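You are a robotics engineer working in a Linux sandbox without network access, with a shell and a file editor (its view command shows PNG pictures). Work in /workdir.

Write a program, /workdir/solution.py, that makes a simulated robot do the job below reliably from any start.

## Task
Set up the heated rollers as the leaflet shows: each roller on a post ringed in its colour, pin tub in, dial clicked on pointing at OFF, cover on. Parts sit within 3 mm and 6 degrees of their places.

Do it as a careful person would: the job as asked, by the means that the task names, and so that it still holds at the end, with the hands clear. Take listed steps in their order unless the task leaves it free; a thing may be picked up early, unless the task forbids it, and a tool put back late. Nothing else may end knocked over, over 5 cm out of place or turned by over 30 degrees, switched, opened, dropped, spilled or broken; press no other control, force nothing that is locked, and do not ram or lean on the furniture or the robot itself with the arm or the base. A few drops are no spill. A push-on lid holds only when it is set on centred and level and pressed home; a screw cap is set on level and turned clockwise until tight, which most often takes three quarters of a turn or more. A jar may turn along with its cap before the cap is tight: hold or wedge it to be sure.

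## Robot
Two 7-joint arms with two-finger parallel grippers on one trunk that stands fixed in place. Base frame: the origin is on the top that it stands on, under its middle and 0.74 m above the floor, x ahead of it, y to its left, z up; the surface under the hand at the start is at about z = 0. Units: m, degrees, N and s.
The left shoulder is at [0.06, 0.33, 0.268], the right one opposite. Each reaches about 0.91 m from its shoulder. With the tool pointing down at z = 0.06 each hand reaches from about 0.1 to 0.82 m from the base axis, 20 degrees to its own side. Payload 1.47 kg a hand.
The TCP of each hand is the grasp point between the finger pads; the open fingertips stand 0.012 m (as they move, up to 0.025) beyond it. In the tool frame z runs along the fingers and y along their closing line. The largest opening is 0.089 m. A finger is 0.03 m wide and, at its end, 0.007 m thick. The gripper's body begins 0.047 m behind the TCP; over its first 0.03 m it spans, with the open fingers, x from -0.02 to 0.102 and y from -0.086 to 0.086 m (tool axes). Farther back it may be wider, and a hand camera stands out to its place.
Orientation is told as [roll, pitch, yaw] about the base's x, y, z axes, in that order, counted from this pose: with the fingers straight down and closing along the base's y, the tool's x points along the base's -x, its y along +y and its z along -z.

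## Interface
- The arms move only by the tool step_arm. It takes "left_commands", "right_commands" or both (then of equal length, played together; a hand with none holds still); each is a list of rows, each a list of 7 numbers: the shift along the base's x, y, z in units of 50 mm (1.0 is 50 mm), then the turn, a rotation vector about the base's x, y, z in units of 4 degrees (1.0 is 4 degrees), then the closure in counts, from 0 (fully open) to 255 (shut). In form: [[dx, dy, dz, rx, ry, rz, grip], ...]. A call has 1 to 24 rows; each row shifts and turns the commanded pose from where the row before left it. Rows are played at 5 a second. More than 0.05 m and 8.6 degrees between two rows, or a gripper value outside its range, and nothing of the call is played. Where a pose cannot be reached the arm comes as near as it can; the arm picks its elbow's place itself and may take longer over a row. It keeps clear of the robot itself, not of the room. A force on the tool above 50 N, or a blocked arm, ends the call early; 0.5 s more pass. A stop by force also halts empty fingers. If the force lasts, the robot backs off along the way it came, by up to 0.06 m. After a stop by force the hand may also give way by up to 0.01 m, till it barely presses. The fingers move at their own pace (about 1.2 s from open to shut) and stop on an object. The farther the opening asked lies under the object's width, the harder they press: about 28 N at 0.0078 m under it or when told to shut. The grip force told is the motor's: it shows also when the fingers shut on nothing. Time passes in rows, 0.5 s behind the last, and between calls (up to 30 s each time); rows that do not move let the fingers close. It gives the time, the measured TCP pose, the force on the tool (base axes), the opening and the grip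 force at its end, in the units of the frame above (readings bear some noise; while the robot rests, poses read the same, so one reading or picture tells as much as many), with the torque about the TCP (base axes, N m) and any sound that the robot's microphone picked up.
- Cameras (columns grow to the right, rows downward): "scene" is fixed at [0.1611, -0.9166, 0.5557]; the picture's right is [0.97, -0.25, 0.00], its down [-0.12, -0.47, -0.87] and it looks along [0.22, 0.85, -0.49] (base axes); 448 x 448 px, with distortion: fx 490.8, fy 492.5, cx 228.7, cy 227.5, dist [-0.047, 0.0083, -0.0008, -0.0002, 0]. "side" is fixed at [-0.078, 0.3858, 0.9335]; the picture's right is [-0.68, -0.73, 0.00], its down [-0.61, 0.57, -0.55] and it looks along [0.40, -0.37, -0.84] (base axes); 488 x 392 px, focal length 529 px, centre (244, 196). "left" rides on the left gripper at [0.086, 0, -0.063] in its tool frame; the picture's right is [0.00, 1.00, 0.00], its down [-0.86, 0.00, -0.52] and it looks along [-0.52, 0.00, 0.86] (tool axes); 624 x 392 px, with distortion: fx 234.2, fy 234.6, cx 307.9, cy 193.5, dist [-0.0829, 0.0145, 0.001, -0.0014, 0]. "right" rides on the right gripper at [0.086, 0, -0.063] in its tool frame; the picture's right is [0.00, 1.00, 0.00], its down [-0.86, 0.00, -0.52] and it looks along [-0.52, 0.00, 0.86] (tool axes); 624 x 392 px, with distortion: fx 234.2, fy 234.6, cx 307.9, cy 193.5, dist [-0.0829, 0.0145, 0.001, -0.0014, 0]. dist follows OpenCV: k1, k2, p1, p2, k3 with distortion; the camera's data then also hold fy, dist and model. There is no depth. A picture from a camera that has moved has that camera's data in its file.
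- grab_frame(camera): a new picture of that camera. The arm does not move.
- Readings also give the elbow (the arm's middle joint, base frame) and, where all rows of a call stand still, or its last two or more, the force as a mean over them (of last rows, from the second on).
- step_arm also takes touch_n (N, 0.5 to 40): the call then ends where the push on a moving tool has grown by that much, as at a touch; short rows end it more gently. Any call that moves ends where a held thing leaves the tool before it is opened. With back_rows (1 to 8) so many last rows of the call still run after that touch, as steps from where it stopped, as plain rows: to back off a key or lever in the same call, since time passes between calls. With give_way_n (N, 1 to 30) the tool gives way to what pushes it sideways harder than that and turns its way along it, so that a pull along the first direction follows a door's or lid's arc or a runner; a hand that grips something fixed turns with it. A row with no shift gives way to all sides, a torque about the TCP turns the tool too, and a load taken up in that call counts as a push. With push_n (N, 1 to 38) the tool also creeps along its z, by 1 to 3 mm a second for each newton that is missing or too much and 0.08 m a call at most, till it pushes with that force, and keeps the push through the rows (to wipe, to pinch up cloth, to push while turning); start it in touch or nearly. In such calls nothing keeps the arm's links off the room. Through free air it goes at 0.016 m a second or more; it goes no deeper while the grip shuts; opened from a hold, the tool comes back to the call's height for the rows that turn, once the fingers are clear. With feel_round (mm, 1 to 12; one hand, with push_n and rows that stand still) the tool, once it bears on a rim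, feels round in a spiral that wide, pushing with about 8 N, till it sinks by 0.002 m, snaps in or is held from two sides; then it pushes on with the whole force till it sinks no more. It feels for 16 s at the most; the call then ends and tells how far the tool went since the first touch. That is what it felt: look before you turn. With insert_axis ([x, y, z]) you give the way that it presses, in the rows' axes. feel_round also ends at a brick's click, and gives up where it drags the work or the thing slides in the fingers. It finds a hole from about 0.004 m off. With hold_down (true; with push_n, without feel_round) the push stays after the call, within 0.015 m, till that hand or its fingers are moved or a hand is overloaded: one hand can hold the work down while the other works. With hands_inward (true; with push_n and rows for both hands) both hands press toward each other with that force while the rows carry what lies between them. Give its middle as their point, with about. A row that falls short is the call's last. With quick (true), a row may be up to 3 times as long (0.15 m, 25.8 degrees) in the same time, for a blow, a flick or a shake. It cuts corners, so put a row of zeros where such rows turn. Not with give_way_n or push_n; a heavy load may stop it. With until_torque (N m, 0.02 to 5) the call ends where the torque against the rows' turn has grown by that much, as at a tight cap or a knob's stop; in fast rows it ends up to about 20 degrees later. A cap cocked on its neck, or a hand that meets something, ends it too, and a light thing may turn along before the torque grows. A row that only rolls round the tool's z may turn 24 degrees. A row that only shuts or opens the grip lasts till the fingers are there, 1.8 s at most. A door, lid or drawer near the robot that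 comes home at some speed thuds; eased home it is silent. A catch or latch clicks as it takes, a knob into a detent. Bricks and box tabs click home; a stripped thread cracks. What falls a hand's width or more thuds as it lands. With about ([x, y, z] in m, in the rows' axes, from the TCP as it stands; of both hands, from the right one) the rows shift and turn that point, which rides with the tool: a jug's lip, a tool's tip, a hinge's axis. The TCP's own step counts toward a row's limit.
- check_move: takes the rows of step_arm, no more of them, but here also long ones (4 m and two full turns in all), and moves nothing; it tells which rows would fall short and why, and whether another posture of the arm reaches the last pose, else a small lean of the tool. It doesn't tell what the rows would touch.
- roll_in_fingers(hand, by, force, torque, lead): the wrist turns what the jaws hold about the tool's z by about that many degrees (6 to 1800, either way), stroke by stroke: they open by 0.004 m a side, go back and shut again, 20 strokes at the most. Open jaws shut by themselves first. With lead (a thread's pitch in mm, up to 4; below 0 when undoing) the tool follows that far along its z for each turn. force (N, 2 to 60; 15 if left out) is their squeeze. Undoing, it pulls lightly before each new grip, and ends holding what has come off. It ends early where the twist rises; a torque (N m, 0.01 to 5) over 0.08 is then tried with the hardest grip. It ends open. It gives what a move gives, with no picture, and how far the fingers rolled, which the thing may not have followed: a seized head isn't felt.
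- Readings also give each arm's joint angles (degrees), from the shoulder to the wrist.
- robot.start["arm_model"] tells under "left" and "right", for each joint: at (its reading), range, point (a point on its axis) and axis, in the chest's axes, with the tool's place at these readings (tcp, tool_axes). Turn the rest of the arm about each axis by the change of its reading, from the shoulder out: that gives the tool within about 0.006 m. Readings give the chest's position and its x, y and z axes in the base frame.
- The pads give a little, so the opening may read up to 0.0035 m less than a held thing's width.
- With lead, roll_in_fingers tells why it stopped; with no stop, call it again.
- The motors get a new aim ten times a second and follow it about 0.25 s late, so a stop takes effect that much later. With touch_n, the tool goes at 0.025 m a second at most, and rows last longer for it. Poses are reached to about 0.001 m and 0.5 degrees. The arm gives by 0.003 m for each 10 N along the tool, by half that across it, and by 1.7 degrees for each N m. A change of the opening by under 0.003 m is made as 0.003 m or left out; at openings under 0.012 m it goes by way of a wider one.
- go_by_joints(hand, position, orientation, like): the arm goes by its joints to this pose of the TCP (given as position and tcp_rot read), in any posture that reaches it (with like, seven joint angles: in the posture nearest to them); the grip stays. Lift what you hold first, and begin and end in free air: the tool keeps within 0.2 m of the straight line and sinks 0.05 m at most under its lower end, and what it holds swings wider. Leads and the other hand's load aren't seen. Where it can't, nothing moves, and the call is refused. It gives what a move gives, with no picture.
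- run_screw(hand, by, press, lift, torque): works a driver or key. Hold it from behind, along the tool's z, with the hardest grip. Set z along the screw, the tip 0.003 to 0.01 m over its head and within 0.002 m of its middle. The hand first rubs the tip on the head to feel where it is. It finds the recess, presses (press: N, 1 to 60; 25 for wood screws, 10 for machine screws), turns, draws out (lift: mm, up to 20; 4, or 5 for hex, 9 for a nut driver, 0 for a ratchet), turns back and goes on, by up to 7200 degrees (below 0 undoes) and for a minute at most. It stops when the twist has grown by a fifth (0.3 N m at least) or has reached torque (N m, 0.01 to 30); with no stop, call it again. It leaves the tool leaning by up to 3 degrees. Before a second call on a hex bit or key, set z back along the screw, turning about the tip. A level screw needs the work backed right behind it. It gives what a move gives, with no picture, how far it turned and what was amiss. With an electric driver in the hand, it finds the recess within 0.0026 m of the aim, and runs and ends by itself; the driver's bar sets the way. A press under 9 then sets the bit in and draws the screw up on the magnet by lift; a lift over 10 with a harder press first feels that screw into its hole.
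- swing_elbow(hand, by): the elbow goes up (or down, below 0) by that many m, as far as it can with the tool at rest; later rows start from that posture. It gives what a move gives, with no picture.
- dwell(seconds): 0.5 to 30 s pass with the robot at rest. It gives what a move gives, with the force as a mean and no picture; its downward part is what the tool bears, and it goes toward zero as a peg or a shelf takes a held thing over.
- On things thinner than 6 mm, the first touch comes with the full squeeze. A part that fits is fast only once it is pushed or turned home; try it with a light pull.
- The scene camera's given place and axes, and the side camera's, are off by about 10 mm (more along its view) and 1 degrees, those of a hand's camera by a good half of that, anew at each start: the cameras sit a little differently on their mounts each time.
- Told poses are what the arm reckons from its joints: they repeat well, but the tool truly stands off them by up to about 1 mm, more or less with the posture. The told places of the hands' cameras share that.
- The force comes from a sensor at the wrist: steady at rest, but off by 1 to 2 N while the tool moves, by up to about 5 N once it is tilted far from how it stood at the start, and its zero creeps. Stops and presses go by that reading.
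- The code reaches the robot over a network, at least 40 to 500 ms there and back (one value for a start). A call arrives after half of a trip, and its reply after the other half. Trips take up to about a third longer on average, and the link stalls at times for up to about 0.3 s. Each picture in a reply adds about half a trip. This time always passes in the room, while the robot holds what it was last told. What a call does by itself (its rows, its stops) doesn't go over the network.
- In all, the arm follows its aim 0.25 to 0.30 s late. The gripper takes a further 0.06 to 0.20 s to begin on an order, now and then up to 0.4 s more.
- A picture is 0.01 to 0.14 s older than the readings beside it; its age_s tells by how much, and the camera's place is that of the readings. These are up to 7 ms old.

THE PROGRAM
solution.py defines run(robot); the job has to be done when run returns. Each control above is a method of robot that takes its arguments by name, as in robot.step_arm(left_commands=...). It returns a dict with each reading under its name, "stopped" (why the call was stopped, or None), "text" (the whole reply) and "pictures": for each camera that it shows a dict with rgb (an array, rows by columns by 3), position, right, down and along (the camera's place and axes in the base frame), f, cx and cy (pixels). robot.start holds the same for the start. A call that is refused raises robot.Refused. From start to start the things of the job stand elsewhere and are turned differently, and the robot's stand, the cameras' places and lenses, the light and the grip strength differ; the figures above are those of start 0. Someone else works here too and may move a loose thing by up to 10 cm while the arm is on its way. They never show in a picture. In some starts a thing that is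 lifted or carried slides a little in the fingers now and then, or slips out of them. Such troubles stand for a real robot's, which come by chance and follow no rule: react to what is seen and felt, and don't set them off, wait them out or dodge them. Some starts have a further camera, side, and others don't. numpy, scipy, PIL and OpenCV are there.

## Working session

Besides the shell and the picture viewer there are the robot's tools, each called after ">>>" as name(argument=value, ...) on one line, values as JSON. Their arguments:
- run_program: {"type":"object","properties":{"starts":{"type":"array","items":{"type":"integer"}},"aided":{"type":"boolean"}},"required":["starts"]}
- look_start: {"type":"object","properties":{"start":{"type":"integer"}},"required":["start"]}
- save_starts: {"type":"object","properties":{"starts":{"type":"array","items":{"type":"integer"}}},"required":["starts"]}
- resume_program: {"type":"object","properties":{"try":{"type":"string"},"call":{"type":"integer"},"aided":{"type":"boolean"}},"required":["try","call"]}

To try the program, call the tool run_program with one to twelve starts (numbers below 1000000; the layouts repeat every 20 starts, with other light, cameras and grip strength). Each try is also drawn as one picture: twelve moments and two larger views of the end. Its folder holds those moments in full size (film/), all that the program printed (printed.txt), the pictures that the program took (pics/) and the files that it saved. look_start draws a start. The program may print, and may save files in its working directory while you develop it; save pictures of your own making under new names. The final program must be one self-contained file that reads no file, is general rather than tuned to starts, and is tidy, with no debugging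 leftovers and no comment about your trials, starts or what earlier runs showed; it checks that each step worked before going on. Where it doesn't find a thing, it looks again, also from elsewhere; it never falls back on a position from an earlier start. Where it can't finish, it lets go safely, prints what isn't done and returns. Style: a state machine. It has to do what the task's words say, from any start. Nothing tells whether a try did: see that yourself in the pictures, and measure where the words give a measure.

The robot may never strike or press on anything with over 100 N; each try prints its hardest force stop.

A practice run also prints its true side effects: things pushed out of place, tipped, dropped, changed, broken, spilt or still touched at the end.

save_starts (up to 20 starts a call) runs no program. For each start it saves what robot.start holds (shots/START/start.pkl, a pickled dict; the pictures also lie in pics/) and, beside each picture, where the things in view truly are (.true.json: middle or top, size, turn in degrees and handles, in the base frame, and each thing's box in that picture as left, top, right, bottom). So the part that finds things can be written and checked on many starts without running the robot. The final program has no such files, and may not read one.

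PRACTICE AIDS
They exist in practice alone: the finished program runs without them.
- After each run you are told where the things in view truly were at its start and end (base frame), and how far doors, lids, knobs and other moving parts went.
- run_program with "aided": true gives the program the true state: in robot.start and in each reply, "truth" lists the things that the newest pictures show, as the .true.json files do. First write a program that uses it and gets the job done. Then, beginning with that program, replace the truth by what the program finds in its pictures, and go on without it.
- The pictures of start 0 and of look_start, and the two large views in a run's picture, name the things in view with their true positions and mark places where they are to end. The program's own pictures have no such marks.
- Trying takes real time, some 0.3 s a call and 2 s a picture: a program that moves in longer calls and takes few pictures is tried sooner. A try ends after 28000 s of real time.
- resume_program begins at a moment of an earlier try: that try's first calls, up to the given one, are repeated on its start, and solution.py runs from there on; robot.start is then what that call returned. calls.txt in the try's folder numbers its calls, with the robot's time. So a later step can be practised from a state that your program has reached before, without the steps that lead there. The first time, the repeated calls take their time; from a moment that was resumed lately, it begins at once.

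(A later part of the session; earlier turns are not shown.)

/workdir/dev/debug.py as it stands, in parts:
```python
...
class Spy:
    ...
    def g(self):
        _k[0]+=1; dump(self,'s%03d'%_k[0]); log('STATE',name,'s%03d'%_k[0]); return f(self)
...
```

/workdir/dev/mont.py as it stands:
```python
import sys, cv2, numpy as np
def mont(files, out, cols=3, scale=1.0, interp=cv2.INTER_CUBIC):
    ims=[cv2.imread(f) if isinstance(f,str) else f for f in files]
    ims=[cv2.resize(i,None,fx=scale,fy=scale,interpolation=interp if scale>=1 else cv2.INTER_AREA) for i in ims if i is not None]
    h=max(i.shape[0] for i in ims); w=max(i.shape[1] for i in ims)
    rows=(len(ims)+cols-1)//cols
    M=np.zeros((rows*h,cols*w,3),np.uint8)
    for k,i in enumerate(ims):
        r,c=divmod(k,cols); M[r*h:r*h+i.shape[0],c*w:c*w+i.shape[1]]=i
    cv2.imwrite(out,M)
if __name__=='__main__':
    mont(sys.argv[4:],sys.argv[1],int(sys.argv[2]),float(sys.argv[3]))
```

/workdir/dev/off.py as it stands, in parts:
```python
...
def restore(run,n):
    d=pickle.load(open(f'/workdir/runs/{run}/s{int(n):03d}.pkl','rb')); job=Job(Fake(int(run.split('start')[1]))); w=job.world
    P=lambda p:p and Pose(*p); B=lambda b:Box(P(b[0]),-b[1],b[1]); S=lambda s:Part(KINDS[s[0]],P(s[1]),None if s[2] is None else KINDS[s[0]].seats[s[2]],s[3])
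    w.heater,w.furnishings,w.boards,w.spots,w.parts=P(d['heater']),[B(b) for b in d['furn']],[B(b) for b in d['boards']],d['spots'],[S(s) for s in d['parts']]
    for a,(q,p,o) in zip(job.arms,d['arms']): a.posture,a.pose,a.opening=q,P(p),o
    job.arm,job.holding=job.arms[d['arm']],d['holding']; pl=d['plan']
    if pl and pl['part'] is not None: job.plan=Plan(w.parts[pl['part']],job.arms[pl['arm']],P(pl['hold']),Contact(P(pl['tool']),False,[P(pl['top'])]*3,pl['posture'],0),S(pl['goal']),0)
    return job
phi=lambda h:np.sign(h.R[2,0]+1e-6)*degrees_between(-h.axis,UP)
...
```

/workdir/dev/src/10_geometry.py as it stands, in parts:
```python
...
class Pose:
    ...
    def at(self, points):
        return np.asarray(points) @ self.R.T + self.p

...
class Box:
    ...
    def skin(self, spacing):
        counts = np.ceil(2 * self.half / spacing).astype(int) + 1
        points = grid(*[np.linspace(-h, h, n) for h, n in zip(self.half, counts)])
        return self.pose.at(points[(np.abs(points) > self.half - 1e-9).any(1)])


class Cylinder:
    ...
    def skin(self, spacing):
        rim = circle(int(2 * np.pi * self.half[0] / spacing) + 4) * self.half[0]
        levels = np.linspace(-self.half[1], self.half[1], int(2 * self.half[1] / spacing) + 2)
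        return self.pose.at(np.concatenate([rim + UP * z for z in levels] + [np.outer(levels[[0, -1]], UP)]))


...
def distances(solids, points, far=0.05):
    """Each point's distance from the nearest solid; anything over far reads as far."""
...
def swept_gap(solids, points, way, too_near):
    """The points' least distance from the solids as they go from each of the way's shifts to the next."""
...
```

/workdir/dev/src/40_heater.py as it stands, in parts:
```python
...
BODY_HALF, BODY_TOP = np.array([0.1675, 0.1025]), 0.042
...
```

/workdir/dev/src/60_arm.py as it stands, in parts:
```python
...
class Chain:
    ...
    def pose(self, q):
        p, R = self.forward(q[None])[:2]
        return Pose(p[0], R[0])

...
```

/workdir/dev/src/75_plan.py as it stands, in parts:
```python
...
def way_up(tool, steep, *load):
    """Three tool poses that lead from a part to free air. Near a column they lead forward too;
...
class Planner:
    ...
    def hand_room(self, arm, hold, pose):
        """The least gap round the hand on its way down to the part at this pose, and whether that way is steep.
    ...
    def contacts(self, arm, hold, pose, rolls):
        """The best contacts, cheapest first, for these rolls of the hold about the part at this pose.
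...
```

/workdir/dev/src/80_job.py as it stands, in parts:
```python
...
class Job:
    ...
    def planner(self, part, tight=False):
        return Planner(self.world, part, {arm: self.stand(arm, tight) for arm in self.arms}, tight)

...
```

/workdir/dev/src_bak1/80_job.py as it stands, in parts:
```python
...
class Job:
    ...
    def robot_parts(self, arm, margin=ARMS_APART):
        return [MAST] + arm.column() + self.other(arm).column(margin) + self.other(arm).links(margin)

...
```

```bash
cd /workdir/dev; cat > t60.py <<'E'
from off import *
job=restore('025_start415',102)
arm,plan=job.arm,job.plan
print(np.degrees(arm.posture).round(), plan.hold.p, phi(plan.hold))
P=job.planner(plan.part)
for n in (98,99,100,102):
    j=restore('025_start415',n); h=j.plan.hold; g=j.plan.goal
    P=j.planner(j.plan.part)
    print(n,h.p,np.degrees(Rotation.from_matrix(h.R).as_euler('xyz')),P.hand_room(j.plan.arm,h,g.pose), list(P.contacts(j.plan.arm,h,g.pose,[0]).keys()))
    tool=g.pose@h; skin=tool.at(P.skin)
    print('  floor gap',distances(P.floor,skin[skin[:,2]<BODY_TOP+0.003]).min(initial=1), 'lowest',skin[:,2].min())
    way=np.array([stop.p for stop in (tool,*way_up(tool,False))])-tool.p
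    print('  gap',swept_gap(P.solids+P.robot_parts[j.plan.arm],skin,way,-1))
E
OMP_NUM_THREADS=1 python t60.py
```

```text
[-35. -36.   2. 155. -10.  72. 136.] [-0.0006 -0.001   0.0291] 15.000000000000288
98 [-0.0019 -0.0032  0.0314] [180. -15.  60.] (np.float64(0.014192181103892698), False) [(0, False), (0, True)]
  floor gap 1.0 lowest 0.04569963701546898
  gap 0.014192181103892698
99 [-0.0019 -0.0032  0.0314] [-180.      -15.       58.7559] (np.float64(0.01419218110389268), False) [(0, False), (0, True)]
  floor gap 1.0 lowest 0.045699637015468954
  gap 0.01419218110389268
100 [-0.0006 -0.001   0.0291] [-180.      -15.       58.7559] (-1, False) []
  floor gap 0.0013705494824730186 lowest 0.04337054948247302
  gap 0.014000061210341863
102 [-0.0006 -0.001   0.0291] [-180.      -15.       58.7559] (-1, False) []
  floor gap 0.0013705494824730186 lowest 0.04337054948247302
  gap 0.014000061210341863
```

```bash
cd /workdir; W=200 dev/lg 025_start405 820 905 'LOOK\|go_b' | grep -v 'seated? [ptc]'; for d in runs/025_* runs/023_*; do echo $d; grep -h 'seated? dial' $d/log.txt | tail -2| cut -c1-140;  grep -ho 'dial [0-9.]*/[0-9]*/[-0-9]*' $d/log.txt; done
```

```text
[821]   step r 5  [0.4144, -0.1052, 0.1419] [-0.2, 14.6, 67.7] F [-0.2, 0.3, 0.2] w 0.0578   
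[822]   step r 2  [0.4142, -0.1044, 0.1813] [-0.2, 14.6, 67.8] F [-0.2, 0.4, 0.2] w 0.0578   
[823] STATE choose s115
[823] STATE examine s116
[826] examine [ 0.89 -0.89] [np.float64(0.91), np.float64(0.85)]
[826] STATE choose s117
[826] PLAN dial [ 0.2174 -0.5521  0.007 ] tilt 23 right phi 15 cost 3.3 seat  [-100.  -40.   20.  155.   33.   75.  158.]
[826] STATE approach s118
[829]   step r 1  [0.2104, -0.5384, 0.1894] [-3.8, 18.7, 29.0] F [0.0, 0.0, 0.1] w 0.0436   
[835]   step r 4  [0.1892, -0.5568, 0.0833] [20.4, 5.4, -74.8] F [0.5, 0.1, -0.2] w 0.0436   
[836] refit sup 0.74 [34] [-1.4784  0.7169  0.5119] [ 0.5547 -0.7709  0.2914] ev 1.4
[836] mark [-0.1736  0.0311  0.412 ]
[836] STATE grasp s119
[837]   step r 1  [0.1866, -0.5572, 0.0841] [21.8, 5.4, -74.2] F [0.3, -0.1, 0.3] w 0.0436   
[840]   step r 13 {'touch_n': 4} [0.2055, -0.5537, 0.037] [21.3, 5.8, -74.2] F [0.1, 0.2, 0.3] w 0.0436   
[842]   step r 1  [0.2053, -0.5535, 0.037] [21.3, 5.7, -74.2] F [0.1, 0.0, 0.2] w 0.034   
[842] STATE carry s120
[844]   step r 5  [0.1871, -0.5566, 0.0839] [21.3, 5.7, -74.2] F [0.4, -0.1, -0.1] w 0.034   
[845]   step r 4  [0.1879, -0.558, 0.1901] [21.4, 5.8, -74.2] F [0.0, -0.1, 0.0] w 0.034   
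[850] STATE align s121
[851]   step r 2  [0.3954, -0.2119, 0.1582] [0.1, 15.1, -172.7] F [-0.1, 0.1, -0.2] w 0.034   
[852] hold [21] [21] [ 0.6  1.  -0. ] [0.1 0.  2.3]
[852] TRUEHOLD dial before [-0.1 -0.1 -0.5] after [-0.8 -1.  -0.7] tilt true 6 before 0 after 0 SLIDE
[852] heater sup 1.00 [54] [ 0.1981 -0.1436  0.159 ] [ 0.0015 -0.001   0.0154]
[854]   step r 5  [0.3938, -0.2106, 0.0909] [-0.2, 14.5, -170.8] F [0.0, -0.1, -0.3] w 0.034   
[855] hold [20] [22] [0.1 0.3 0. ] [ 0. -0.  1.]
[855] TRUEHOLD dial before [-2.  -0.8 -0.1] after [-2.2 -1.  -0.2] tilt true 6 before 0 after 0 SLIDE
[855] heater sup 0.98 [63] [-0.0596 -0.012   0.3356] [-0.0059  0.0002 -0.0515]
[856]   step r 1  [0.3936, -0.211, 0.0881] [0.1, 14.9, -169.5] F [0.1, 0.2, 0.2] w 0.034   
[856] STATE insert s122
[859]   step r 10 {'touch_n': 12} [0.3947, -0.2105, 0.0754] [0.0, 15.0, -169.6] F [-1.9, -0.9, 5.0] w 0.034   
[860]   step r 2 {'touch_n': 8} [0.3951, -0.2108, 0.0745] [-0.2, 15.2, -169.1] F [-3.2, -0.5, 10.0] w 0.034   
[861]   step r 1  [0.3952, -0.211, 0.0747] [-0.4, 15.2, -168.8] F [-1.4, -0.9, 4.0] w 0.034   
[861] height 0.0016725064177600807
[861] STATE click s123
[862] hold [17] [22] [ 0.5 -0.3 -0.2] [-0.1 -0.  -2.1]
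[862] TRUEHOLD dial before [-1.8 -1.2 -0.8] after [-1.5 -1.5 -0.5] tilt true 5 before 0 after 0 SLIDE
[863]   step r 1  [0.3952, -0.2106, 0.0749] [-0.2, 15.0, -171.8] F [-1.6, -0.3, 4.3] w 0.034   
[865]   step r 1  [0.3951, -0.2106, 0.0753] [0.0, 14.9, -171.7] F [-0.1, 0.3, 0.2] w 0.0439   
[866]   step r 3  [0.3949, -0.2106, 0.0978] [0.0, 15.0, -171.6] F [0.0, 0.2, 0.3] w 0.0439   
[868]   step r 1  [0.3952, -0.2108, 0.0978] [0.0, 14.9, -171.7] F [0.0, 0.1, 0.3] w 0.0   
[869]   step r 3  [0.4083, -0.2099, 0.0956] [-0.1, 14.9, -171.7] F [0.1, -0.1, -0.1] w 0.0   
[873]   step r 24 {'touch_n': 28} [0.4087, -0.2098, 0.088] [0.0, 14.8, -171.7] F [-1.2, 0.0, 2.8] w 0.0  TOUCH 16
[874]   step r 2  [0.4073, -0.2096, 0.0945] [0.0, 15.0, -171.6] F [0.2, 0.0, 0.3] w 0.0   
[874] STATE release s124
[876]   step r 1  [0.4075, -0.2095, 0.0945] [0.0, 15.0, -171.6] F [0.1, -0.1, 0.3] w 0.0439   
[878]   step r 5  [0.4076, -0.21, 0.1442] [-0.1, 15.0, -171.6] F [0.3, 0.2, 0.1] w 0.0439   
[879]   step r 2  [0.4075, -0.2091, 0.1812] [-0.1, 15.0, -171.6] F [-0.1, -0.1, -0.1] w 0.0439   
[880] seated? dial sup 1.00 [34] True [ 0.1394  0.104  -1.0696] [-0.0016  0.0016  3.6092]
[880] STATE choose s125
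[880] STATE inspect s126
[904] heater [ 0.2845 -0.1453 -0.0001] [ 0.9917 -0.1284] 0.9497863247863247 [-0.0024  0.0013  0.0026  0.0072  0.      0.0029]
[904] seated? dial sup 1.00 [34 18 34 34 34] True [ 0.4809  0.1529 -0.8301] [-0.0042 -0.0031  3.8213]
[904] STATE choose s127
[904] PLAN cover [ 0.4008 -0.4513  0.0081] tilt 0 right phi 0 cost 0.3 seat  [-20. -22.  -0. 132.   0.  70.  70.]
[904] STATE approach s128
runs/025_start400
[738] seated? dial sup 0.99 [ 0 34 34  0 20] True [ 0.2427 -0.1336  0.1415] [ 0.0003 -0.0003  0.4176]
[803] seated? dial sup 0.98 [11 34 34  7 34] True [ 0.1547 -0.1092  0.0747] [0.0016 0.     0.8398]
dial 1.1/0/0
runs/025_start401
[638] seated? dial sup 0.99 [34 34 34 25 34] True [ 0.1659 -0.0568 -0.4005] [-0.002   0.0081  0.3914]
[697] seated? dial sup 0.97 [34 34 34 14 34] True [ 0.1226 -0.0216 -0.0632] [-0.0022  0.0097  0.5038]
dial 1.8/0/1
runs/025_start402
[851] seated? dial sup 0.99 [34 34 34 34 22] True [-0.3238  0.1072 -0.4784] [ 0.0041 -0.0022 -0.9154]
[911] seated? dial sup 0.99 [34 34 34 34  9] True [-0.8262  0.1722 -0.9445] [ 0.0044 -0.0033 -0.8702]
dial 1.5/0/0
runs/025_start405
[904] seated? dial sup 1.00 [34 18 34 34 34] True [ 0.4809  0.1529 -0.8301] [-0.0042 -0.0031  3.8213]
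[962] seated? dial sup 0.93 [34  0 34 34 34] True [ 0.2505  0.2388 -0.9173] [-0.0051 -0.002   3.8347]
dial 1.6/0/4
runs/025_start406
[734] seated? dial sup 1.00 [34 34 34 34 34] True [-0.2635  0.042  -0.29  ] [ 0.0017 -0.0044 -0.2992]
[795] seated? dial sup 0.99 [34 34 34 34 34] True [-0.2027 -0.2403 -0.3396] [ 0.0032 -0.0044 -0.5084]
dial 0.9/0/0
runs/025_start407
[1024] seated? dial sup 0.99 [20 34 19  0 34] True [ 0.3135 -0.2916 -0.9073] [-0.0029  0.0053  0.1454]
[1082] seated? dial sup 1.00 [ 0 34 34  0 34] True [ 0.1429 -0.382  -0.6685] [-0.0044  0.0041 -0.2396]
dial 1.6/0/0
runs/025_start408
[927] seated? dial sup 1.00 [34 34  0  0 34] True [0.2287 0.2652 0.0377] [ 0.0003  0.0014 -0.9189]
[989] seated? dial sup 0.98 [34 34 19 12 34] True [ 0.3813  0.0676 -0.1742] [ 0.0016  0.0047 -1.3379]
dial 1.3/0/-1
runs/025_start413
[891] seated? dial sup 1.00 [34 34  0 34 34] True [-0.0553  0.0667 -0.7434] [-0.004  -0.003   1.0718]
[950] seated? dial sup 0.96 [34 27 10 34 34] True [ 0.1641  0.1056 -0.7052] [-0.0026 -0.0031  0.4027]
dial 0.6/0/1
runs/025_start415
dial 471.9/0/-136
runs/025_start416
[835] seated? dial sup 0.95 [34 34 34 19 34] True [ 0.1748 -0.0754 -0.3658] [-0.0042  0.0057 -0.5295]
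[902] seated? dial sup 0.96 [34 34 34  0 34] True [ 0.0951 -0.219  -0.3545] [-0.0046  0.0048 -1.089 ]
dial 0.9/0/0
runs/025_start417
[655] seated? dial sup 0.99 [ 2 34 34 34 34] True [ 0.3451  0.2619 -0.0826] [-0.0032  0.0046  0.8227]
[716] seated? dial sup 0.99 [19 34 34 21 34] True [ 0.4621  0.0222 -0.4603] [-0.0033  0.0059  0.6832]
dial 1.2/0/0
runs/025_start418
[803] seated? dial sup 1.00 [34 34 34 34 34] True [-0.1114 -0.1413  0.0246] [ 0.0059 -0.0001  0.6175]
[862] seated? dial sup 0.99 [22 34 34 34 27] True [-0.325  -0.2406 -0.1545] [ 0.0064 -0.      0.5146]
dial 1.0/0/1
runs/023_start304
[701] seated? dial sup 0.98 [34 34 30 34 34] True [-0.2337  0.196  -0.4928] [-0.0005 -0.0003  0.3774]
[753] seated? dial sup 1.00 [34 17 14 34 34] True [-0.2761  0.5177 -0.5717] [-0.0009 -0.0016 -0.1083]
dial 0.6/0/0
runs/023_start308
[921] seated? dial sup 0.98 [34 34 12 34 34] True [ 0.1421 -0.0264  0.207 ] [-0.0022  0.006  -0.392 ]
[974] seated? dial sup 0.99 [34 34  0 34 34] True [ 0.054   0.0083 -0.217 ] [-0.001   0.0059 -0.4105]
dial 1.2/0/0
runs/023_start310
[701] seated? dial sup 0.99 [34 34 34 23 34] True [ 0.2722 -0.0404 -0.5145] [-0.0004  0.006  -0.6333]
[754] seated? dial sup 0.98 [34 34 34 13 34] True [ 0.3629  0.1266 -0.1293] [-0.0023  0.006  -0.24  ]
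dial 1.0/0/0
runs/023_start312
[637] seated? dial sup 0.99 [34 34 34 34 34] True [ 0.2312 -0.0053 -0.3295] [-0.0019  0.0066  0.1344]
[691] seated? dial sup 0.99 [34 34 34 19 34] True [-0.0661 -0.2968 -0.9527] [-0.0006  0.0081 -0.0329]
dial 0.9/0/0
runs/023_start314
[700] seated? dial sup 0.99 [34 34 34 34 34] True [ 0.1288 -0.1069  0.0802] [-0.0024  0.0045 -4.2371]
[757] seated? dial sup 0.99 [34 34 34 21 34] True [ 0.0116 -0.0056 -0.0253] [-0.0002  0.0057 -3.6019]
dial 1.0/0/-3
runs/023_start319
[855] seated? dial sup 1.00 [34 34 34 34  0] True [-0.2282 -0.1346 -0.3528] [0.0051 0.001  0.3113]
[926] seated? dial sup 1.00 [34 34 34 34  0] True [-0.4107 -0.2942 -0.4088] [0.0043 0.0005 0.4836]
dial 1.0/0/1
```

```bash
cd /workdir; W=190 dev/lg 025_start407 540 720 'LOOK\|seated?'; echo; W=190 dev/lg 025_start408 560 600; echo;  W=190 dev/lg 025_start413 110 150
```

```text
[560]   step r 1  [0.3304, -0.5494, 0.3597] [0.0, 0.1, -0.1] F [0.2, -0.9, 0.0] w 0.0421   
[562]   go_b r 0  [0.524, -0.1817, 0.3249] [9.9, -12.7, 85.8] F [0.0, -1.0, 0.0] w 0.0421 [4, 6, 7, 94, 14, 87, 102]  {'like_off': 8.5}
[565]   go_b r 0  [0.2534, 0.246, 0.223] [-0.1, -30.1, 172.8] F [0.2, -0.7, 0.3] w 0.0421 [62, 37, -2, 68, 29, 87, 63]  {'like_off': 2.2}
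[565] check right hand would fall short: row 12 (row 12: the arm would meet the robot's body; short by 0.01 m and 0.0 degrees; no clear posture reaches the last pose from here; it does with 
[565] SHUN
[565] STATE choose s078
[565] STATE choose_harder s079
[572]   go_b r 0  [0.525, -0.1818, 0.3238] [9.5, -12.4, 86.0] F [0.3, -0.9, 0.0] w 0.0421 [12, 6, -1, 94, 14, 86, 102]  {'like_off': 0.5}
[574]   go_b r 0  [0.3294, -0.5493, 0.3597] [-0.1, 0.0, -0.2] F [0.3, -1.1, 0.0] w 0.0421 [-39, -25, 0, 120, 0, 86, 141]  {'like_off': 0.4}
[574] check left hand would fall short: row 1 (row 1: joint 2, 4 at its end (1 is at the shoulder); short by 0.199 m and 66.0 degrees; no clear posture reaches the last pose from here)
[574] check left hand would fall short: row 1 (row 1: the arm would meet the robot's body; short by 0.065 m and 12.0 degrees; no clear posture reaches the last pose from here)
[574] check right hand would fall short: row 1 (row 1: the arm would meet the robot's body; short by 0.506 m and 67.0 degrees; no clear posture reaches the last pose from here)
[574] check right hand would fall short: row 1 (row 1: the arm would meet the robot's body; short by 0.355 m and 13.0 degrees; no clear posture reaches the last pose from here)
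[574] check right hand would fall short: row 1 (row 1: the arm would meet the robot's body; short by 0.506 m and 67.0 degrees; no clear posture reaches the last pose from here)
[574] check left hand would fall short: row 1 (row 1: the arm would meet the robot's body; short by 0.069 m and 11.0 degrees; no clear posture reaches the last pose from here)
[574] check left hand would fall short: row 1 (row 1: the arm would meet the robot's body; short by 0.065 m and 12.0 degrees; no clear posture reaches the last pose from here)
[574] check left hand would fall short: row 1 (row 1: joint 2, 4 at its end (1 is at the shoulder); short by 0.206 m and 68.0 degrees; no clear posture reaches the last pose from here; it do
[574] check right hand would fall short: row 1 (row 1: the arm would meet the robot's body; short by 0.517 m and 69.0 degrees; no clear posture reaches the last pose from here)
[574] check right hand would fall short: row 1 (row 1: the arm would meet the robot's body; short by 0.357 m and 13.0 degrees; no clear posture reaches the last pose from here)
[574] check right hand would fall short: row 1 (row 1: the arm would meet the robot's body; short by 0.543 m and 81.0 degrees; no clear posture reaches the last pose from here)
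[574] check right hand would fall short: row 1 (row 1: the arm would meet the robot's body; short by 0.517 m and 69.0 degrees; no clear posture reaches the last pose from here)
[574] check right hand would fall short: row 1 (row 1: the arm would meet the robot's body; short by 0.543 m and 81.0 degrees; no clear posture reaches the last pose from here)
[574] check left hand would fall short: row 1 (row 1: joint 2, 4 at its end (1 is at the shoulder); short by 0.212 m and 70.0 degrees; no clear posture reaches the last pose from here)
[574] check left hand would fall short: row 1 (row 1: the arm would meet the robot's body; short by 0.084 m and 16.0 degrees; no clear posture reaches the last pose from here)
[574] check right hand would fall short: row 1 (row 1: the arm would meet the robot's body; short by 0.522 m and 69.0 degrees; no clear posture reaches the last pose from here)
[574] check right hand would fall short: row 1 (row 1: the arm would meet the robot's body; short by 0.366 m and 13.0 degrees; no clear posture reaches the last pose from here)
[574] check right hand would fall short: row 1 (row 1: the arm would meet the robot's body; short by 0.522 m and 69.0 degrees; no clear posture reaches the last pose from here)
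[574] check right hand would fall short: row 1 (row 1: the arm would meet the other arm; short by 0.029 m and 4.0 degrees; no clear posture reaches the last pose from here; it does with the 
[574] check right hand would fall short: row 1 (row 1: the arm would meet the other arm; short by 0.034 m and 6.0 degrees; no clear posture reaches the last pose from here)
[574] check right hand would fall short: row 1 (row 1: the arm would meet the other arm; short by 0.04 m and 8.0 degrees; no clear posture reaches the last pose from here)
[574] check right hand would fall short: row 1 (row 1: the arm would meet the other arm; short by 0.036 m and 4.0 degrees; no clear posture reaches the last pose from here)
[574] check left hand would fall short: row 1 (row 1: the arm would meet the robot's body; short by 0.08 m and 12.0 degrees; no clear posture reaches the last pose from here)
[574] check left hand would fall short: row 1 (row 1: the arm would meet the robot's body; short by 0.078 m and 15.0 degrees; no clear posture reaches the last pose from here)
[574] check left hand would fall short: row 1 (row 1: joint 2, 4 at its end (1 is at the shoulder); short by 0.214 m and 70.0 degrees; no clear posture reaches the last pose from here; it do
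[574] check right hand would fall short: row 1 (row 1: the arm would meet the robot's body; short by 0.532 m and 70.0 degrees; no clear posture reaches the last pose from here)
[574] check right hand would fall short: row 1 (row 1: the arm would meet the robot's body; short by 0.358 m and 13.0 degrees; no clear posture reaches the last pose from here)
[574] check right hand would fall short: row 1 (row 1: the arm would meet the robot's body; short by 0.553 m and 82.0 degrees; no clear posture reaches the last pose from here)
[574] check right hand would fall short: row 1 (row 1: the arm would meet the robot's body; short by 0.532 m and 70.0 degrees; no clear posture reaches the last pose from here)
[574] check right hand would fall short: row 1 (row 1: the arm would meet the robot's body; short by 0.553 m and 82.0 degrees; no clear posture reaches the last pose from here)
[574] check right hand would fall short: row 1 (row 1: the arm would meet the other arm; short by 0.037 m and 7.0 degrees; no clear posture reaches the last pose from here)
[574] check right hand would fall short: row 1 (row 1: the arm would meet the other arm; short by 0.03 m and 5.0 degrees; no clear posture reaches the last pose from here)
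[574] check right hand would fall short: row 1 (row 1: the arm would meet the other arm; short by 0.03 m and 4.0 degrees; no clear posture reaches the last pose from here; it does with the t
[574] check right hand would fall short: row 1 (row 1: the arm would meet the other arm; short by 0.032 m and 3.0 degrees; no clear posture reaches the last pose from here)
[574] check left hand would fall short: row 1 (row 1: the arm would meet the robot's body; short by 0.067 m and 12.0 degrees; no clear posture reaches the last pose from here)
[574] check left hand would fall short: row 1 (row 1: joint 2, 4 at its end (1 is at the shoulder); short by 0.241 m and 80.0 degrees; no clear posture reaches the last pose from here)
[574] check left hand would fall short: row 1 (row 1: the arm would meet the robot's body; short by 0.058 m and 13.0 degrees; no clear posture reaches the last pose from here)
[574] check left hand would fall short: row 1 (row 1: the arm would meet the robot's body; short by 0.063 m and 12.0 degrees; no clear posture reaches the last pose from here)
[574] check left hand would fall short: row 1 (row 1: joint 2, 4 at its end (1 is at the shoulder); short by 0.234 m and 72.0 degrees; no clear posture reaches the last pose from here)
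[574] check left hand would fall short: row 1 (row 1: joint 2, 4 at its end (1 is at the shoulder); short by 0.241 m and 88.0 degrees; no clear posture reaches the last pose from here; it do
[574] check left hand would fall short: row 1 (row 1: the arm would meet the robot's body; short by 0.067 m and 12.0 degrees; no clear posture reaches the last pose from here)
[574] check left hand would fall short: row 1 (row 1: the arm would meet the robot's body; short by 0.063 m and 12.0 degrees; no clear posture reaches the last pose from here)
[574] check left hand would fall short: row 1 (row 1: joint 2, 4 at its end (1 is at the shoulder); short by 0.241 m and 88.0 degrees; no clear posture reaches the last pose from here; it do
[574] check right hand would fall short: row 1 (row 1: the arm would meet the robot's body; short by 0.344 m and 18.0 degrees; no clear posture reaches the last pose from here)
[574] check right hand would fall short: row 1 (row 1: the arm would meet the robot's body; short by 0.53 m and 73.0 degrees; no clear posture reaches the last pose from here)
[574] check right hand would fall short: row 1 (row 1: the arm would meet the robot's body; short by 0.543 m and 82.0 degrees; no clear posture reaches the last pose from here)
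[574] check right hand would fall short: row 1 (row 1: the arm would meet the robot's body; short by 0.505 m and 61.0 degrees; no clear posture reaches the last pose from here; it does with 
[574] check right hand would fall short: row 1 (row 1: the arm would meet the robot's body; short by 0.505 m and 61.0 degrees; no clear posture reaches the last pose from here; it does with 
[574] check right hand would fall short: row 1 (row 1: the arm would meet the robot's body; short by 0.543 m and 82.0 degrees; no clear posture reaches the last pose from here)
[574] check left hand would fall short: row 1 (row 1: the arm would meet the robot's body; short by 0.082 m and 14.0 degrees; no clear posture reaches the last pose from here)
[574] check left hand would fall short: row 1 (row 1: joint 2, 4 at its end (1 is at the shoulder); short by 0.25 m and 82.0 degrees; no clear posture reaches the last pose from here)
[574] check left hand would fall short: row 1 (row 1: the arm would meet the robot's body; short by 0.079 m and 15.0 degrees; no clear posture reaches the last pose from here)
[574] check left hand would fall short: row 1 (row 1: joint 2, 4 at its end (1 is at the shoulder); short by 0.243 m and 74.0 degrees; no clear posture reaches the last pose from here)
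[574] check left hand would fall short: row 1 (row 1: joint 2, 4 at its end (1 is at the shoulder); short by 0.253 m and 90.0 degrees; no clear posture reaches the last pose from here; it do
[574] check left hand would fall short: row 1 (row 1: the arm would meet the robot's body; short by 0.082 m and 14.0 degrees; no clear posture reaches the last pose from here)
[574] check left hand would fall short: row 1 (row 1: the arm would meet the robot's body; short by 0.079 m and 15.0 degrees; no clear posture reaches the last pose from here)
[574] check left hand would fall short: row 1 (row 1: joint 2, 4 at its end (1 is at the shoulder); short by 0.253 m and 90.0 degrees; no clear posture reaches the last pose from here; it do
[574] check right hand would fall short: row 1 (row 1: the arm would meet the robot's body; short by 0.529 m and 72.0 degrees; no clear posture reaches the last pose from here)
[574] check right hand would fall short: row 1 (row 1: the arm would meet the robot's body; short by 0.551 m and 83.0 degrees; no clear posture reaches the last pose from here)
[574] check right hand would fall short: row 1 (row 1: the arm would meet the robot's body; short by 0.507 m and 61.0 degrees; no clear posture reaches the last pose from here; it does with 
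[574] check right hand would fall short: row 1 (row 1: the arm would meet the robot's body; short by 0.507 m and 61.0 degrees; no clear posture reaches the last pose from here; it does with 
[574] check right hand would fall short: row 1 (row 1: the arm would meet the robot's body; short by 0.551 m and 83.0 degrees; no clear posture reaches the last pose from here)
[574] check left hand would fall short: row 1 (row 1: the arm would meet the robot's body; short by 0.152 m and 10.0 degrees; another posture of the arm reaches the last pose)
[574] check left hand would fall short: row 1 (row 1: the arm would meet the robot's body; short by 0.07 m and 6.0 degrees; another posture of the arm reaches the last pose)
[574] check left hand would fall short: row 1 (row 1: the arm would meet the robot's body; short by 0.164 m and 11.0 degrees; no clear posture reaches the last pose from here; it does with t
[574] check left hand would fall short: row 1 (row 1: the arm would meet the robot's body; short by 0.054 m and 8.0 degrees; no clear posture reaches the last pose from here; it does with th
[574] check left hand would fall short: row 1 (row 1: the arm would meet the robot's body; short by 0.06 m and 11.0 degrees; no clear posture reaches the last pose from here)
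[574] check left hand would fall short: row 1 (row 1: the arm would meet the robot's body; short by 0.168 m and 13.0 degrees; no clear posture reaches the last pose from here)
[574] check right hand would fall short: row 1 (row 1: the arm would meet the robot's body; short by 0.009 m and 2.0 degrees; no clear posture reaches the last pose from here)
[574] check right hand would fall short: row 1 (row 1: the arm would meet the robot's body; short by 0.006 m and 1.0 degrees; no clear posture reaches the last pose from here; it does with t
[574] check right hand would fall short: row 1 (row 1: the arm would meet the robot's body; short by 0.012 m and 1.0 degrees; no clear posture reaches the last pose from here)
[574] check right hand would fall short: row 1 (row 1: the arm would meet the robot's body; short by 0.006 m and 1.0 degrees; no clear posture reaches the last pose from here; it does with t
[574] check right hand would fall short: row 1 (row 1: joint 2 at its end (1 is at the shoulder); short by 0.562 m and 111.0 degrees; no clear posture reaches the last pose from here)
[574] check right hand would fall short: row 1 (row 1: the arm would meet the robot's body; short by 0.006 m and 1.0 degrees; no clear posture reaches the last pose from here; it does with t
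[574] check right hand would fall short: row 1 (row 1: the arm would meet the robot's body; short by 0.012 m and 1.0 degrees; no clear posture reaches the last pose from here)
[574] check left hand would fall short: row 1 (row 1: the arm would meet the robot's body; short by 0.168 m and 11.0 degrees; another posture of the arm reaches the last pose)
[574] check left hand would fall short: row 1 (row 1: the arm would meet the robot's body; short by 0.153 m and 10.0 degrees; another posture of the arm reaches the last pose)
[574] check left hand would fall short: row 1 (row 1: the arm would meet the robot's body; short by 0.047 m and 9.0 degrees; no clear posture reaches the last pose from here; it does with th
[574] check left hand would fall short: row 1 (row 1: the arm would meet the robot's body; short by 0.173 m and 13.0 degrees; no clear posture reaches the last pose from here; it does with t
< truncated lines 89-268 >
...m and 2.0 degrees; no clear posture reaches the last pose from here)
[632] check right hand would fall short: row 1 (row 1: the arm would meet the robot's body; short by 0.009 m and 1.0 degrees; no clear posture reaches the last pose from here)
[632] check right hand would fall short: row 1 (row 1: the arm would meet the robot's body; short by 0.006 m and 1.0 degrees; no clear posture reaches the last pose from here; it does with t
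[632] check right hand would fall short: row 1 (row 1: the arm would meet the robot's body; short by 0.575 m and 113.0 degrees; no clear posture reaches the last pose from here)
[632] check right hand would fall short: row 1 (row 1: the arm would meet the robot's body; short by 0.006 m and 1.0 degrees; no clear posture reaches the last pose from here; it does with t
[632] check right hand would fall short: row 1 (row 1: the arm would meet the robot's body; short by 0.009 m and 1.0 degrees; no clear posture reaches the last pose from here)
[632] check left hand would fall short: row 1 (row 1: the arm would meet the robot's body; short by 0.174 m and 11.0 degrees; another posture of the arm reaches the last pose)
[632] check left hand would fall short: row 1 (row 1: the arm would meet the robot's body; short by 0.057 m and 11.0 degrees; another posture of the arm reaches the last pose)
[632] check left hand would fall short: row 1 (row 1: the arm would meet the robot's body; short by 0.078 m and 19.0 degrees; no clear posture reaches the last pose from here)
[632] check right hand would fall short: row 1 (row 1: the arm would meet the robot's body; short by 0.005 m and 1.0 degrees; no clear posture reaches the last pose from here; it does with t
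[632] check right hand would fall short: row 1 (row 1: the arm would meet the robot's body; short by 0.011 m and 1.0 degrees; no clear posture reaches the last pose from here)
[632] check right hand would fall short: row 1 (row 1: the arm would meet the robot's body; short by 0.573 m and 113.0 degrees; no clear posture reaches the last pose from here)
[632] check right hand would fall short: row 1 (row 1: the arm would meet the robot's body; short by 0.044 m and 3.0 degrees; no clear posture reaches the last pose from here)
[632] check right hand would fall short: row 1 (row 1: the arm would meet the robot's body; short by 0.011 m and 1.0 degrees; no clear posture reaches the last pose from here)
[632] check right hand would fall short: row 1 (row 1: the arm would meet the robot's body; short by 0.044 m and 3.0 degrees; no clear posture reaches the last pose from here)
[632] check left hand would fall short: row 1 (row 1: the arm would meet the robot's body; short by 0.077 m and 13.0 degrees; no clear posture reaches the last pose from here)
[632] check left hand would fall short: row 1 (row 1: joint 2, 4 at its end (1 is at the shoulder); short by 0.254 m and 82.0 degrees; no clear posture reaches the last pose from here; it do
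[632] check left hand would fall short: row 1 (row 1: the arm would meet the robot's body; short by 0.073 m and 14.0 degrees; no clear posture reaches the last pose from here)
[632] check left hand would fall short: row 1 (row 1: joint 2, 4 at its end (1 is at the shoulder); short by 0.247 m and 74.0 degrees; no clear posture reaches the last pose from here)
[632] check left hand would fall short: row 1 (row 1: the arm would meet the robot's body; short by 0.077 m and 13.0 degrees; no clear posture reaches the last pose from here)
[632] check left hand would fall short: row 1 (row 1: the arm would meet the robot's body; short by 0.073 m and 14.0 degrees; no clear posture reaches the last pose from here)
[632] check right hand would fall short: row 1 (row 1: the arm would meet the robot's body; short by 0.53 m and 72.0 degrees; no clear posture reaches the last pose from here; it does with t
[632] check right hand would fall short: row 1 (row 1: the arm would meet the robot's body; short by 0.55 m and 83.0 degrees; no clear posture reaches the last pose from here)
[632] check right hand would fall short: row 1 (row 1: the arm would meet the robot's body; short by 0.53 m and 72.0 degrees; no clear posture reaches the last pose from here; it does with t
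[632] check right hand would fall short: row 1 (row 1: the arm would meet the robot's body; short by 0.55 m and 83.0 degrees; no clear posture reaches the last pose from here)
[632] check left hand would fall short: row 1 (row 1: the arm would meet the robot's body; short by 0.189 m and 20.0 degrees; no clear posture reaches the last pose from here)
[632] check left hand would fall short: row 1 (row 1: the arm would meet the robot's body; short by 0.054 m and 10.0 degrees; no clear posture reaches the last pose from here; it does with t
[632] check left hand would fall short: row 1 (row 1: the arm would meet the robot's body; short by 0.174 m and 17.0 degrees; no clear posture reaches the last pose from here; it does with t
[632] check left hand would fall short: row 1 (row 1: the arm would meet the robot's body; short by 0.064 m and 16.0 degrees; no clear posture reaches the last pose from here)
[632] check left hand would fall short: row 1 (row 1: the arm would meet the robot's body; short by 0.059 m and 13.0 degrees; no clear posture reaches the last pose from here)
[632] check left hand would fall short: row 1 (row 1: the arm would meet the robot's body; short by 0.2 m and 24.0 degrees; no clear posture reaches the last pose from here)
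[632] check left hand would fall short: row 1 (row 1: the arm would meet the robot's body; short by 0.181 m and 19.0 degrees; no clear posture reaches the last pose from here)
[632] check left hand would fall short: row 1 (row 1: the arm would meet the robot's body; short by 0.068 m and 13.0 degrees; no clear posture reaches the last pose from here; it does with t
[632] check left hand would fall short: row 1 (row 1: the arm would meet the robot's body; short by 0.168 m and 16.0 degrees; no clear posture reaches the last pose from here; it does with t
[632] check left hand would fall short: row 1 (row 1: the arm would meet the robot's body; short by 0.079 m and 20.0 degrees; no clear posture reaches the last pose from here)
[632] check left hand would fall short: row 1 (row 1: the arm would meet the robot's body; short by 0.075 m and 17.0 degrees; no clear posture reaches the last pose from here)
[632] check left hand would fall short: row 1 (row 1: the arm would meet the robot's body; short by 0.213 m and 25.0 degrees; no clear posture reaches the last pose from here)
[632] check left hand would fall short: row 1 (row 1: the arm would meet the robot's body; short by 0.18 m and 19.0 degrees; no clear posture reaches the last pose from here; it does with th
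[632] check left hand would fall short: row 1 (row 1: the arm would meet the robot's body; short by 0.064 m and 16.0 degrees; no clear posture reaches the last pose from here)
[632] check left hand would fall short: row 1 (row 1: the arm would meet the robot's body; short by 0.059 m and 13.0 degrees; no clear posture reaches the last pose from here; it does with t
[632] check left hand would fall short: row 1 (row 1: the arm would meet the robot's body; short by 0.204 m and 24.0 degrees; no clear posture reaches the last pose from here)
[632] check left hand would fall short: row 1 (row 1: the arm would meet the robot's body; short by 0.066 m and 15.0 degrees; no clear posture reaches the last pose from here)
[632] check left hand would fall short: row 1 (row 1: the arm would meet the robot's body; short by 0.073 m and 15.0 degrees; no clear posture reaches the last pose from here)
[632] check left hand would fall short: row 1 (row 1: the arm would meet the robot's body; short by 0.075 m and 15.0 degrees; no clear posture reaches the last pose from here)
[632] check left hand would fall short: row 1 (row 1: the arm would meet the robot's body; short by 0.065 m and 15.0 degrees; no clear posture reaches the last pose from here)
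[632] check left hand would fall short: row 1 (row 1: the arm would meet the robot's body; short by 0.071 m and 15.0 degrees; no clear posture reaches the last pose from here)
[632] check left hand would fall short: row 1 (row 1: the arm would meet the robot's body; short by 0.075 m and 15.0 degrees; no clear posture reaches the last pose from here)
[632] check left hand would fall short: row 1 (row 1: the arm would meet the robot's body; short by 0.183 m and 19.0 degrees; no clear posture reaches the last pose from here; it does with t
[632] check left hand would fall short: row 1 (row 1: the arm would meet the robot's body; short by 0.075 m and 19.0 degrees; no clear posture reaches the last pose from here)
[632] check left hand would fall short: row 1 (row 1: the arm would meet the robot's body; short by 0.069 m and 15.0 degrees; no clear posture reaches the last pose from here)
[632] check left hand would fall short: row 1 (row 1: the arm would meet the robot's body; short by 0.215 m and 25.0 degrees; no clear posture reaches the last pose from here)
[632] check left hand would fall short: row 1 (row 1: the arm would meet the robot's body; short by 0.084 m and 17.0 degrees; no clear posture reaches the last pose from here)
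[632] check left hand would fall short: row 1 (row 1: the arm would meet the robot's body; short by 0.079 m and 17.0 degrees; no clear posture reaches the last pose from here)
[632] check left hand would fall short: row 1 (row 1: the arm would meet the robot's body; short by 0.091 m and 17.0 degrees; no clear posture reaches the last pose from here)
[632] check left hand would fall short: row 1 (row 1: the arm would meet the robot's body; short by 0.083 m and 17.0 degrees; no clear posture reaches the last pose from here)
[632] check left hand would fall short: row 1 (row 1: the arm would meet the robot's body; short by 0.077 m and 17.0 degrees; no clear posture reaches the last pose from here)
[632] check left hand would fall short: row 1 (row 1: the arm would meet the robot's body; short by 0.089 m and 17.0 degrees; no clear posture reaches the last pose from here)
[632] PLAN purple roller [ 0.1245  0.2508 -0.    ] tilt 0 left phi -30 cost 4.2 seat STEEP [114. -60. -50. 143. -39. 116.   5.]
[632] STATE approach s083
[680]   go_b l 0  [0.251, 0.2436, 0.2252] [-0.1, -30.2, 97.7] F [0.2, -0.5, -1.1] w 0.0421 [110, -55, -48, 144, -38, 112, 1]  {'like_off': 4.4}
[682]   step l 6  [0.1257, 0.2437, 0.1348] [-0.2, -30.2, 97.7] F [0.1, -0.6, -1.3] w 0.0421   
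[682]   step l 1  [0.126, 0.2434, 0.1207] [0.2, -29.8, 97.6] F [0.2, -1.1, -0.9] w 0.0421   
[683] refit sup 0.84 [37] [-0.091   1.5668 -0.0153] [0.0018 0.0007 0.0011] ev 0.0
[683] STATE grasp s084
[684]   step l 1  [0.1254, 0.245, 0.1198] [0.1, -29.7, 97.6] F [0.2, -1.1, -0.9] w 0.0421   
[686]   step l 13 {'touch_n': 4} [0.1257, 0.2445, 0.1036] [0.1, -29.8, 98.1] F [0.6, -1.1, -0.9] w 0.0421   {'left hand out of reach, approached as far as the arm can': "row 5 (row 5: the ar
[687]   step l 1  [0.1254, 0.2453, 0.1377] [0.1, -29.7, 98.1] F [0.1, -0.2, -1.4] w 0.0421   
[687] TROUBLE the fingers met something on their way to the purple roller
[687] STATE recover s085
[689]   step l 1  [0.1251, 0.2454, 0.1382] [0.1, -29.8, 98.1] F [0.3, -0.7, -1.3] w 0.0421   
[690]   step l 5  [0.1251, 0.2449, 0.1874] [0.1, -29.7, 98.0] F [0.3, -0.9, -1.3] w 0.0421   
[692]   step l 5  [0.2529, 0.2453, 0.1888] [0.3, -29.9, 98.1] F [0.0, -0.4, -0.9] w 0.0421   
[692] STATE survey s086
[694]   go_b l 0  [0.3035, 0.0743, 0.3682] [12.6, 25.0, -174.4] F [1.4, -1.2, -0.6] w 0.0421 [52, -44, 2, 140, -15, 61, 61]  {'like_off': 2.5}
[703]   go_b l 0  [0.2493, 0.0421, 0.2441] [0.2, 17.7, -22.1] F [-0.6, -0.2, 0.3] w 0.0421 [54, -12, -3, 126, 8, 82, -153]  {'like_off': 3.1}
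[706]   go_b l 0  [0.2704, 0.0204, 0.243] [7.3, 19.4, 40.4] F [-1.1, 0.0, 0.7] w 0.0421 [47, -12, -2, 128, 19, 75, -103]  {'like_off': 1.8}
[709]   go_b l 0  [0.2751, 0.0547, 0.2434] [7.2, 19.1, 130.4] F [-0.1, -0.5, 0.1] w 0.0421 [48, -39, 0, 155, 11, 46, -9]  {'like_off': 0.4}
[714]   go_b l 0  [0.2486, 0.052, 0.244] [3.8, 17.9, -126.0] F [1.3, -0.7, -0.9] w 0.0421 [66, -23, 1, 137, -18, 73, 127]  {'like_off': 1.4}
[715] heater [0.2552 0.0395 0.    ] [ 0.0106 -0.9999] 0.9639126305792972 [ 0.0018  0.0037  0.0004  0.0016 -0.0006 -0.0085]
[718]   go_b l 0  [0.4483, 0.3997, 0.3155] [-11.1, 17.4, -123.4] F [0.3, -0.8, -1.0] w 0.0421 [1, -18, 1, 122, -21, 76, 65]  {'like_off': 0.6}

[567]   step r 1  [0.3301, -0.55, 0.36] [0.1, 0.0, 0.0] F [0.0, -0.2, 0.2] w 0.0412   
[576]   step r 5  [0.1825, 0.1792, 0.0825] [15.0, -0.2, -0.9] F [0.1, -0.2, 0.3] w 0.0412   
[577] refit sup 0.97 [60] [-0.9498 -0.8019 -0.011 ] [-0.     -0.0021  0.1811] ev 0.6
[577] STATE grasp s080
[578]   step r 1  [0.1814, 0.1787, 0.0832] [15.2, 0.2, -0.4] F [0.1, -0.3, 0.3] w 0.0412   
[582]   step r 13 {'touch_n': 4} [0.1811, 0.1912, 0.0332] [14.9, -0.2, -0.3] F [-0.1, -0.1, 0.5] w 0.0412   
[583]   step r 1  [0.1811, 0.1914, 0.0335] [15.0, -0.2, -0.3] F [0.2, -0.2, 0.9] w 0.0308   
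[583] STATE carry s081
[585]   step r 5  [0.18, 0.1785, 0.0813] [14.7, -0.2, -0.3] F [-0.2, 0.1, -0.2] w 0.0  stopped in row 5 (right hand): the held thing left the tool
[585] TROUBLE the right hand did not arrive (stopped in row 5 (right hand): the held thing left the tool
[585] STATE recover s082
[588]   step r 1  [0.1801, 0.1785, 0.0812] [14.6, -0.1, -0.3] F [0.2, 0.2, 0.1] w 0.042   
[590]   step r 5  [0.1797, 0.1656, 0.1299] [14.7, -0.1, -0.3] F [-0.2, 0.2, 0.1] w 0.042   
[591]   step r 2  [0.1913, 0.166, 0.1847] [14.7, -0.1, -0.3] F [-0.1, -0.2, 0.1] w 0.042   
[591] STATE survey s083

[120]   step l 1  [0.4117, 0.1916, 0.3216] [2.0, 11.3, 120.3] F [-0.2, 0.0, -0.1] w 0.0484   
[126]   step l 4  [0.2444, 0.3558, 0.1247] [0.0, 30.0, -48.2] F [0.2, 0.5, 0.2] w 0.0484   
[127] refit sup 0.87 [60] [ 0.0844 -0.077  -0.0214] [ 0.0025 -0.0035  0.0074] ev 1.5
[127] STATE grasp s005
[128]   step l 1  [0.2452, 0.3566, 0.1263] [0.0, 29.8, -47.8] F [-0.1, 0.6, 0.2] w 0.0484   
[132]   step l 13 {'touch_n': 4} [0.2448, 0.3566, 0.075] [-0.1, 30.0, -48.4] F [0.0, 0.5, 0.2] w 0.0484   
[134]   step l 1  [0.2449, 0.3566, 0.0751] [-0.1, 30.0, -48.4] F [0.0, 0.4, 0.6] w 0.0376   
[134] STATE carry s006
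[136]   step l 5  [0.2445, 0.3567, 0.1255] [-0.2, 30.3, -48.3] F [0.2, 0.2, 0.0] w 0.0132  stopped in row 5 (left hand): the held thing left the tool
[136] TROUBLE the left hand did not arrive (stopped in row 5 (left hand): the held thing left the tool
[136] STATE recover s007
[139]   step l 1  [0.2447, 0.3568, 0.1253] [-0.1, 30.3, -48.0] F [-0.1, 0.6, 0.2] w 0.048   
[140]   step l 5  [0.2441, 0.357, 0.1755] [-0.1, 30.2, -48.0] F [-0.1, 0.6, -0.1] w 0.048   
[141]   step l 1  [0.2691, 0.3565, 0.1821] [-0.2, 30.3, -48.0] F [-0.2, 0.7, 0.3] w 0.048   
[141] STATE survey s008
```

```bash
cd /workdir; W=170 dev/lg 023_start314 640 680 'go_b\|check' | grep -v 'seated? [ptc]'; grep -h 'LOOK.*click' runs/025_start405/log.txt; sed -n 1,400p dev/src/30_view.py | grep -n 'class Fit' ; sed -n '/^class Fit/,/^def search/p' dev/src/30_view.py
```

```text
[642]   step r 4  [0.2269, -0.4571, 0.1817] [0.1, 0.0, 119.8] F [-0.2, -0.1, 0.2] w 0.0332   
[644] STATE align s097
[646]   step r 4  [0.1743, -0.1922, 0.1557] [0.1, -0.4, 126.8] F [0.0, 0.3, 0.3] w 0.0332   
[647] LOOK 70 right look
[647] hold [13] [14] [0.6 1.2 0.1] [ 0. -0.  0.]
[647] TRUEHOLD dial before [-0.1  0.1  0.7] after [-0.6 -1.1  0.6] tilt true 1 before 0 after 0 
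[647] heater sup 0.97 [101] [-0.2822 -0.2908 -0.3085] [-0.0034 -0.0058 -0.0887]
[649]   step r 5  [0.1752, -0.1908, 0.0883] [0.0, 0.2, 126.3] F [0.2, 0.0, 0.4] w 0.0332   
[650] LOOK 71 right look
[650] hold [17] [19] [-0.2  0.3  0.1] [-0.  -0.   0.3]
[650] TRUEHOLD dial before [-0.5 -1.2  1.2] after [-0.8 -1.2  1.2] tilt true 0 before 0 after 0 
[650] heater sup 0.93 [58] [-0.1017  0.0814 -0.3501] [0.0016 0.0109 0.0552]
[651]   step r 1  [0.1742, -0.1908, 0.0846] [0.1, 0.2, 126.8] F [-0.1, -0.2, 0.3] w 0.0332   
[651] STATE insert s098
[654]   step r 9 {'touch_n': 12} [0.1748, -0.1914, 0.0729] [0.0, 0.0, 126.8] F [1.1, -2.5, 5.0] w 0.0328   
[655]   step r 2 {'touch_n': 8} [0.1748, -0.1916, 0.0724] [-0.1, -0.2, 126.8] F [0.1, -0.3, 0.4] w 0.0328  TOUCH 2
[655] height 0.0022559087934534428
[655] STATE click s099
[656] LOOK 72 right look
[656] hold [16] [19] [ 0.1 -0.1  0.1] [ 0.   0.  -6.8]
[656] TRUEHOLD dial before [-0.2 -1.1  0.4] after [-0.2 -1.   0.2] tilt true 5 before 0 after 0 SLIDE
[657]   step r 2  [0.175, -0.1914, 0.0725] [-0.1, -0.2, 120.0] F [0.7, -1.6, 0.3] w 0.0328   
[658]   step r 1  [0.1746, -0.1904, 0.0724] [-0.1, -0.2, 120.0] F [-0.3, 0.0, 0.2] w 0.0436   
[660]   step r 3  [0.1748, -0.1909, 0.0976] [-0.2, -0.2, 120.0] F [0.3, 0.0, 0.0] w 0.0436   
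[661]   step r 1  [0.1748, -0.1908, 0.0974] [-0.2, -0.2, 120.0] F [0.2, -0.2, 0.1] w 0.0   
[662]   step r 1  [0.1732, -0.1909, 0.0928] [-0.2, -0.3, 119.9] F [0.2, 0.4, -0.4] w 0.0   
[666]   step r 24 {'touch_n': 28} [0.1733, -0.1907, 0.0847] [0.0, 0.0, 119.9] F [0.0, 0.5, 1.4] w 0.0  TOUCH 14
[667]   step r 2  [0.1734, -0.1924, 0.0919] [-0.1, -0.4, 119.9] F [-0.2, -0.3, -0.1] w 0.0   
[667] STATE release s100
[669]   step r 1  [0.1734, -0.1922, 0.0919] [-0.1, -0.4, 120.3] F [-0.1, 0.3, -0.1] w 0.0444   
[670]   step r 5  [0.1732, -0.1924, 0.1428] [-0.2, -0.5, 120.3] F [-0.1, 0.1, 0.0] w 0.0444   
[671]   step r 2  [0.2191, -0.1917, 0.177] [0.0, -0.5, 120.3] F [0.2, 0.3, 0.4] w 0.0444   
[673] LOOK 73 right look
[673] seated? dial sup 1.00 [34] True [-0.1214 -0.048  -0.5796] [-0.0006  0.0009 -3.9191]
[673] STATE choose s101
[673] STATE inspect s102
[680] LOOK 74 right look
317:class Fit:
class Fit:
    """A pose drawn onto the edges of several views. support is the share of its outline that they show."""

    def __init__(self, pose, outlines, views, spread, solids=(), reaches=(6, 4, 2.5, 2), pivot=None):
        """spread is how far the pose may be off, along and about the axes of the pivot, a frame on the thing;
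        without one, along and about those of the base."""
        pivot = pivot or Pose(R=pose.R.T)
        start = pose @ pivot

        def prior(step):
            return (start.step_to(pose.nudged(step) @ pivot).reshape(2, 3) @ start.R).ravel() / spread

        for reach in reaches:
            edges = [Edges(view, pose, outlines(pose.local(view.eye().p)), reach, solids) for view in views]
            step = solve_robust(lambda x: np.concatenate([e.misfit(pose.nudged(x)) for e in edges]),
                                np.zeros(6), prior, 0.6 * reach, 3)
            pose = pose.nudged(step)
        self.pose = pose
        self.hits = np.array([(np.abs(e.misfit(pose)) < 1.2).sum() for e in edges])
        self.expected = np.array([e.expected for e in edges])
        self.support = self.hits.sum() / max(self.expected.sum(), 12)
```

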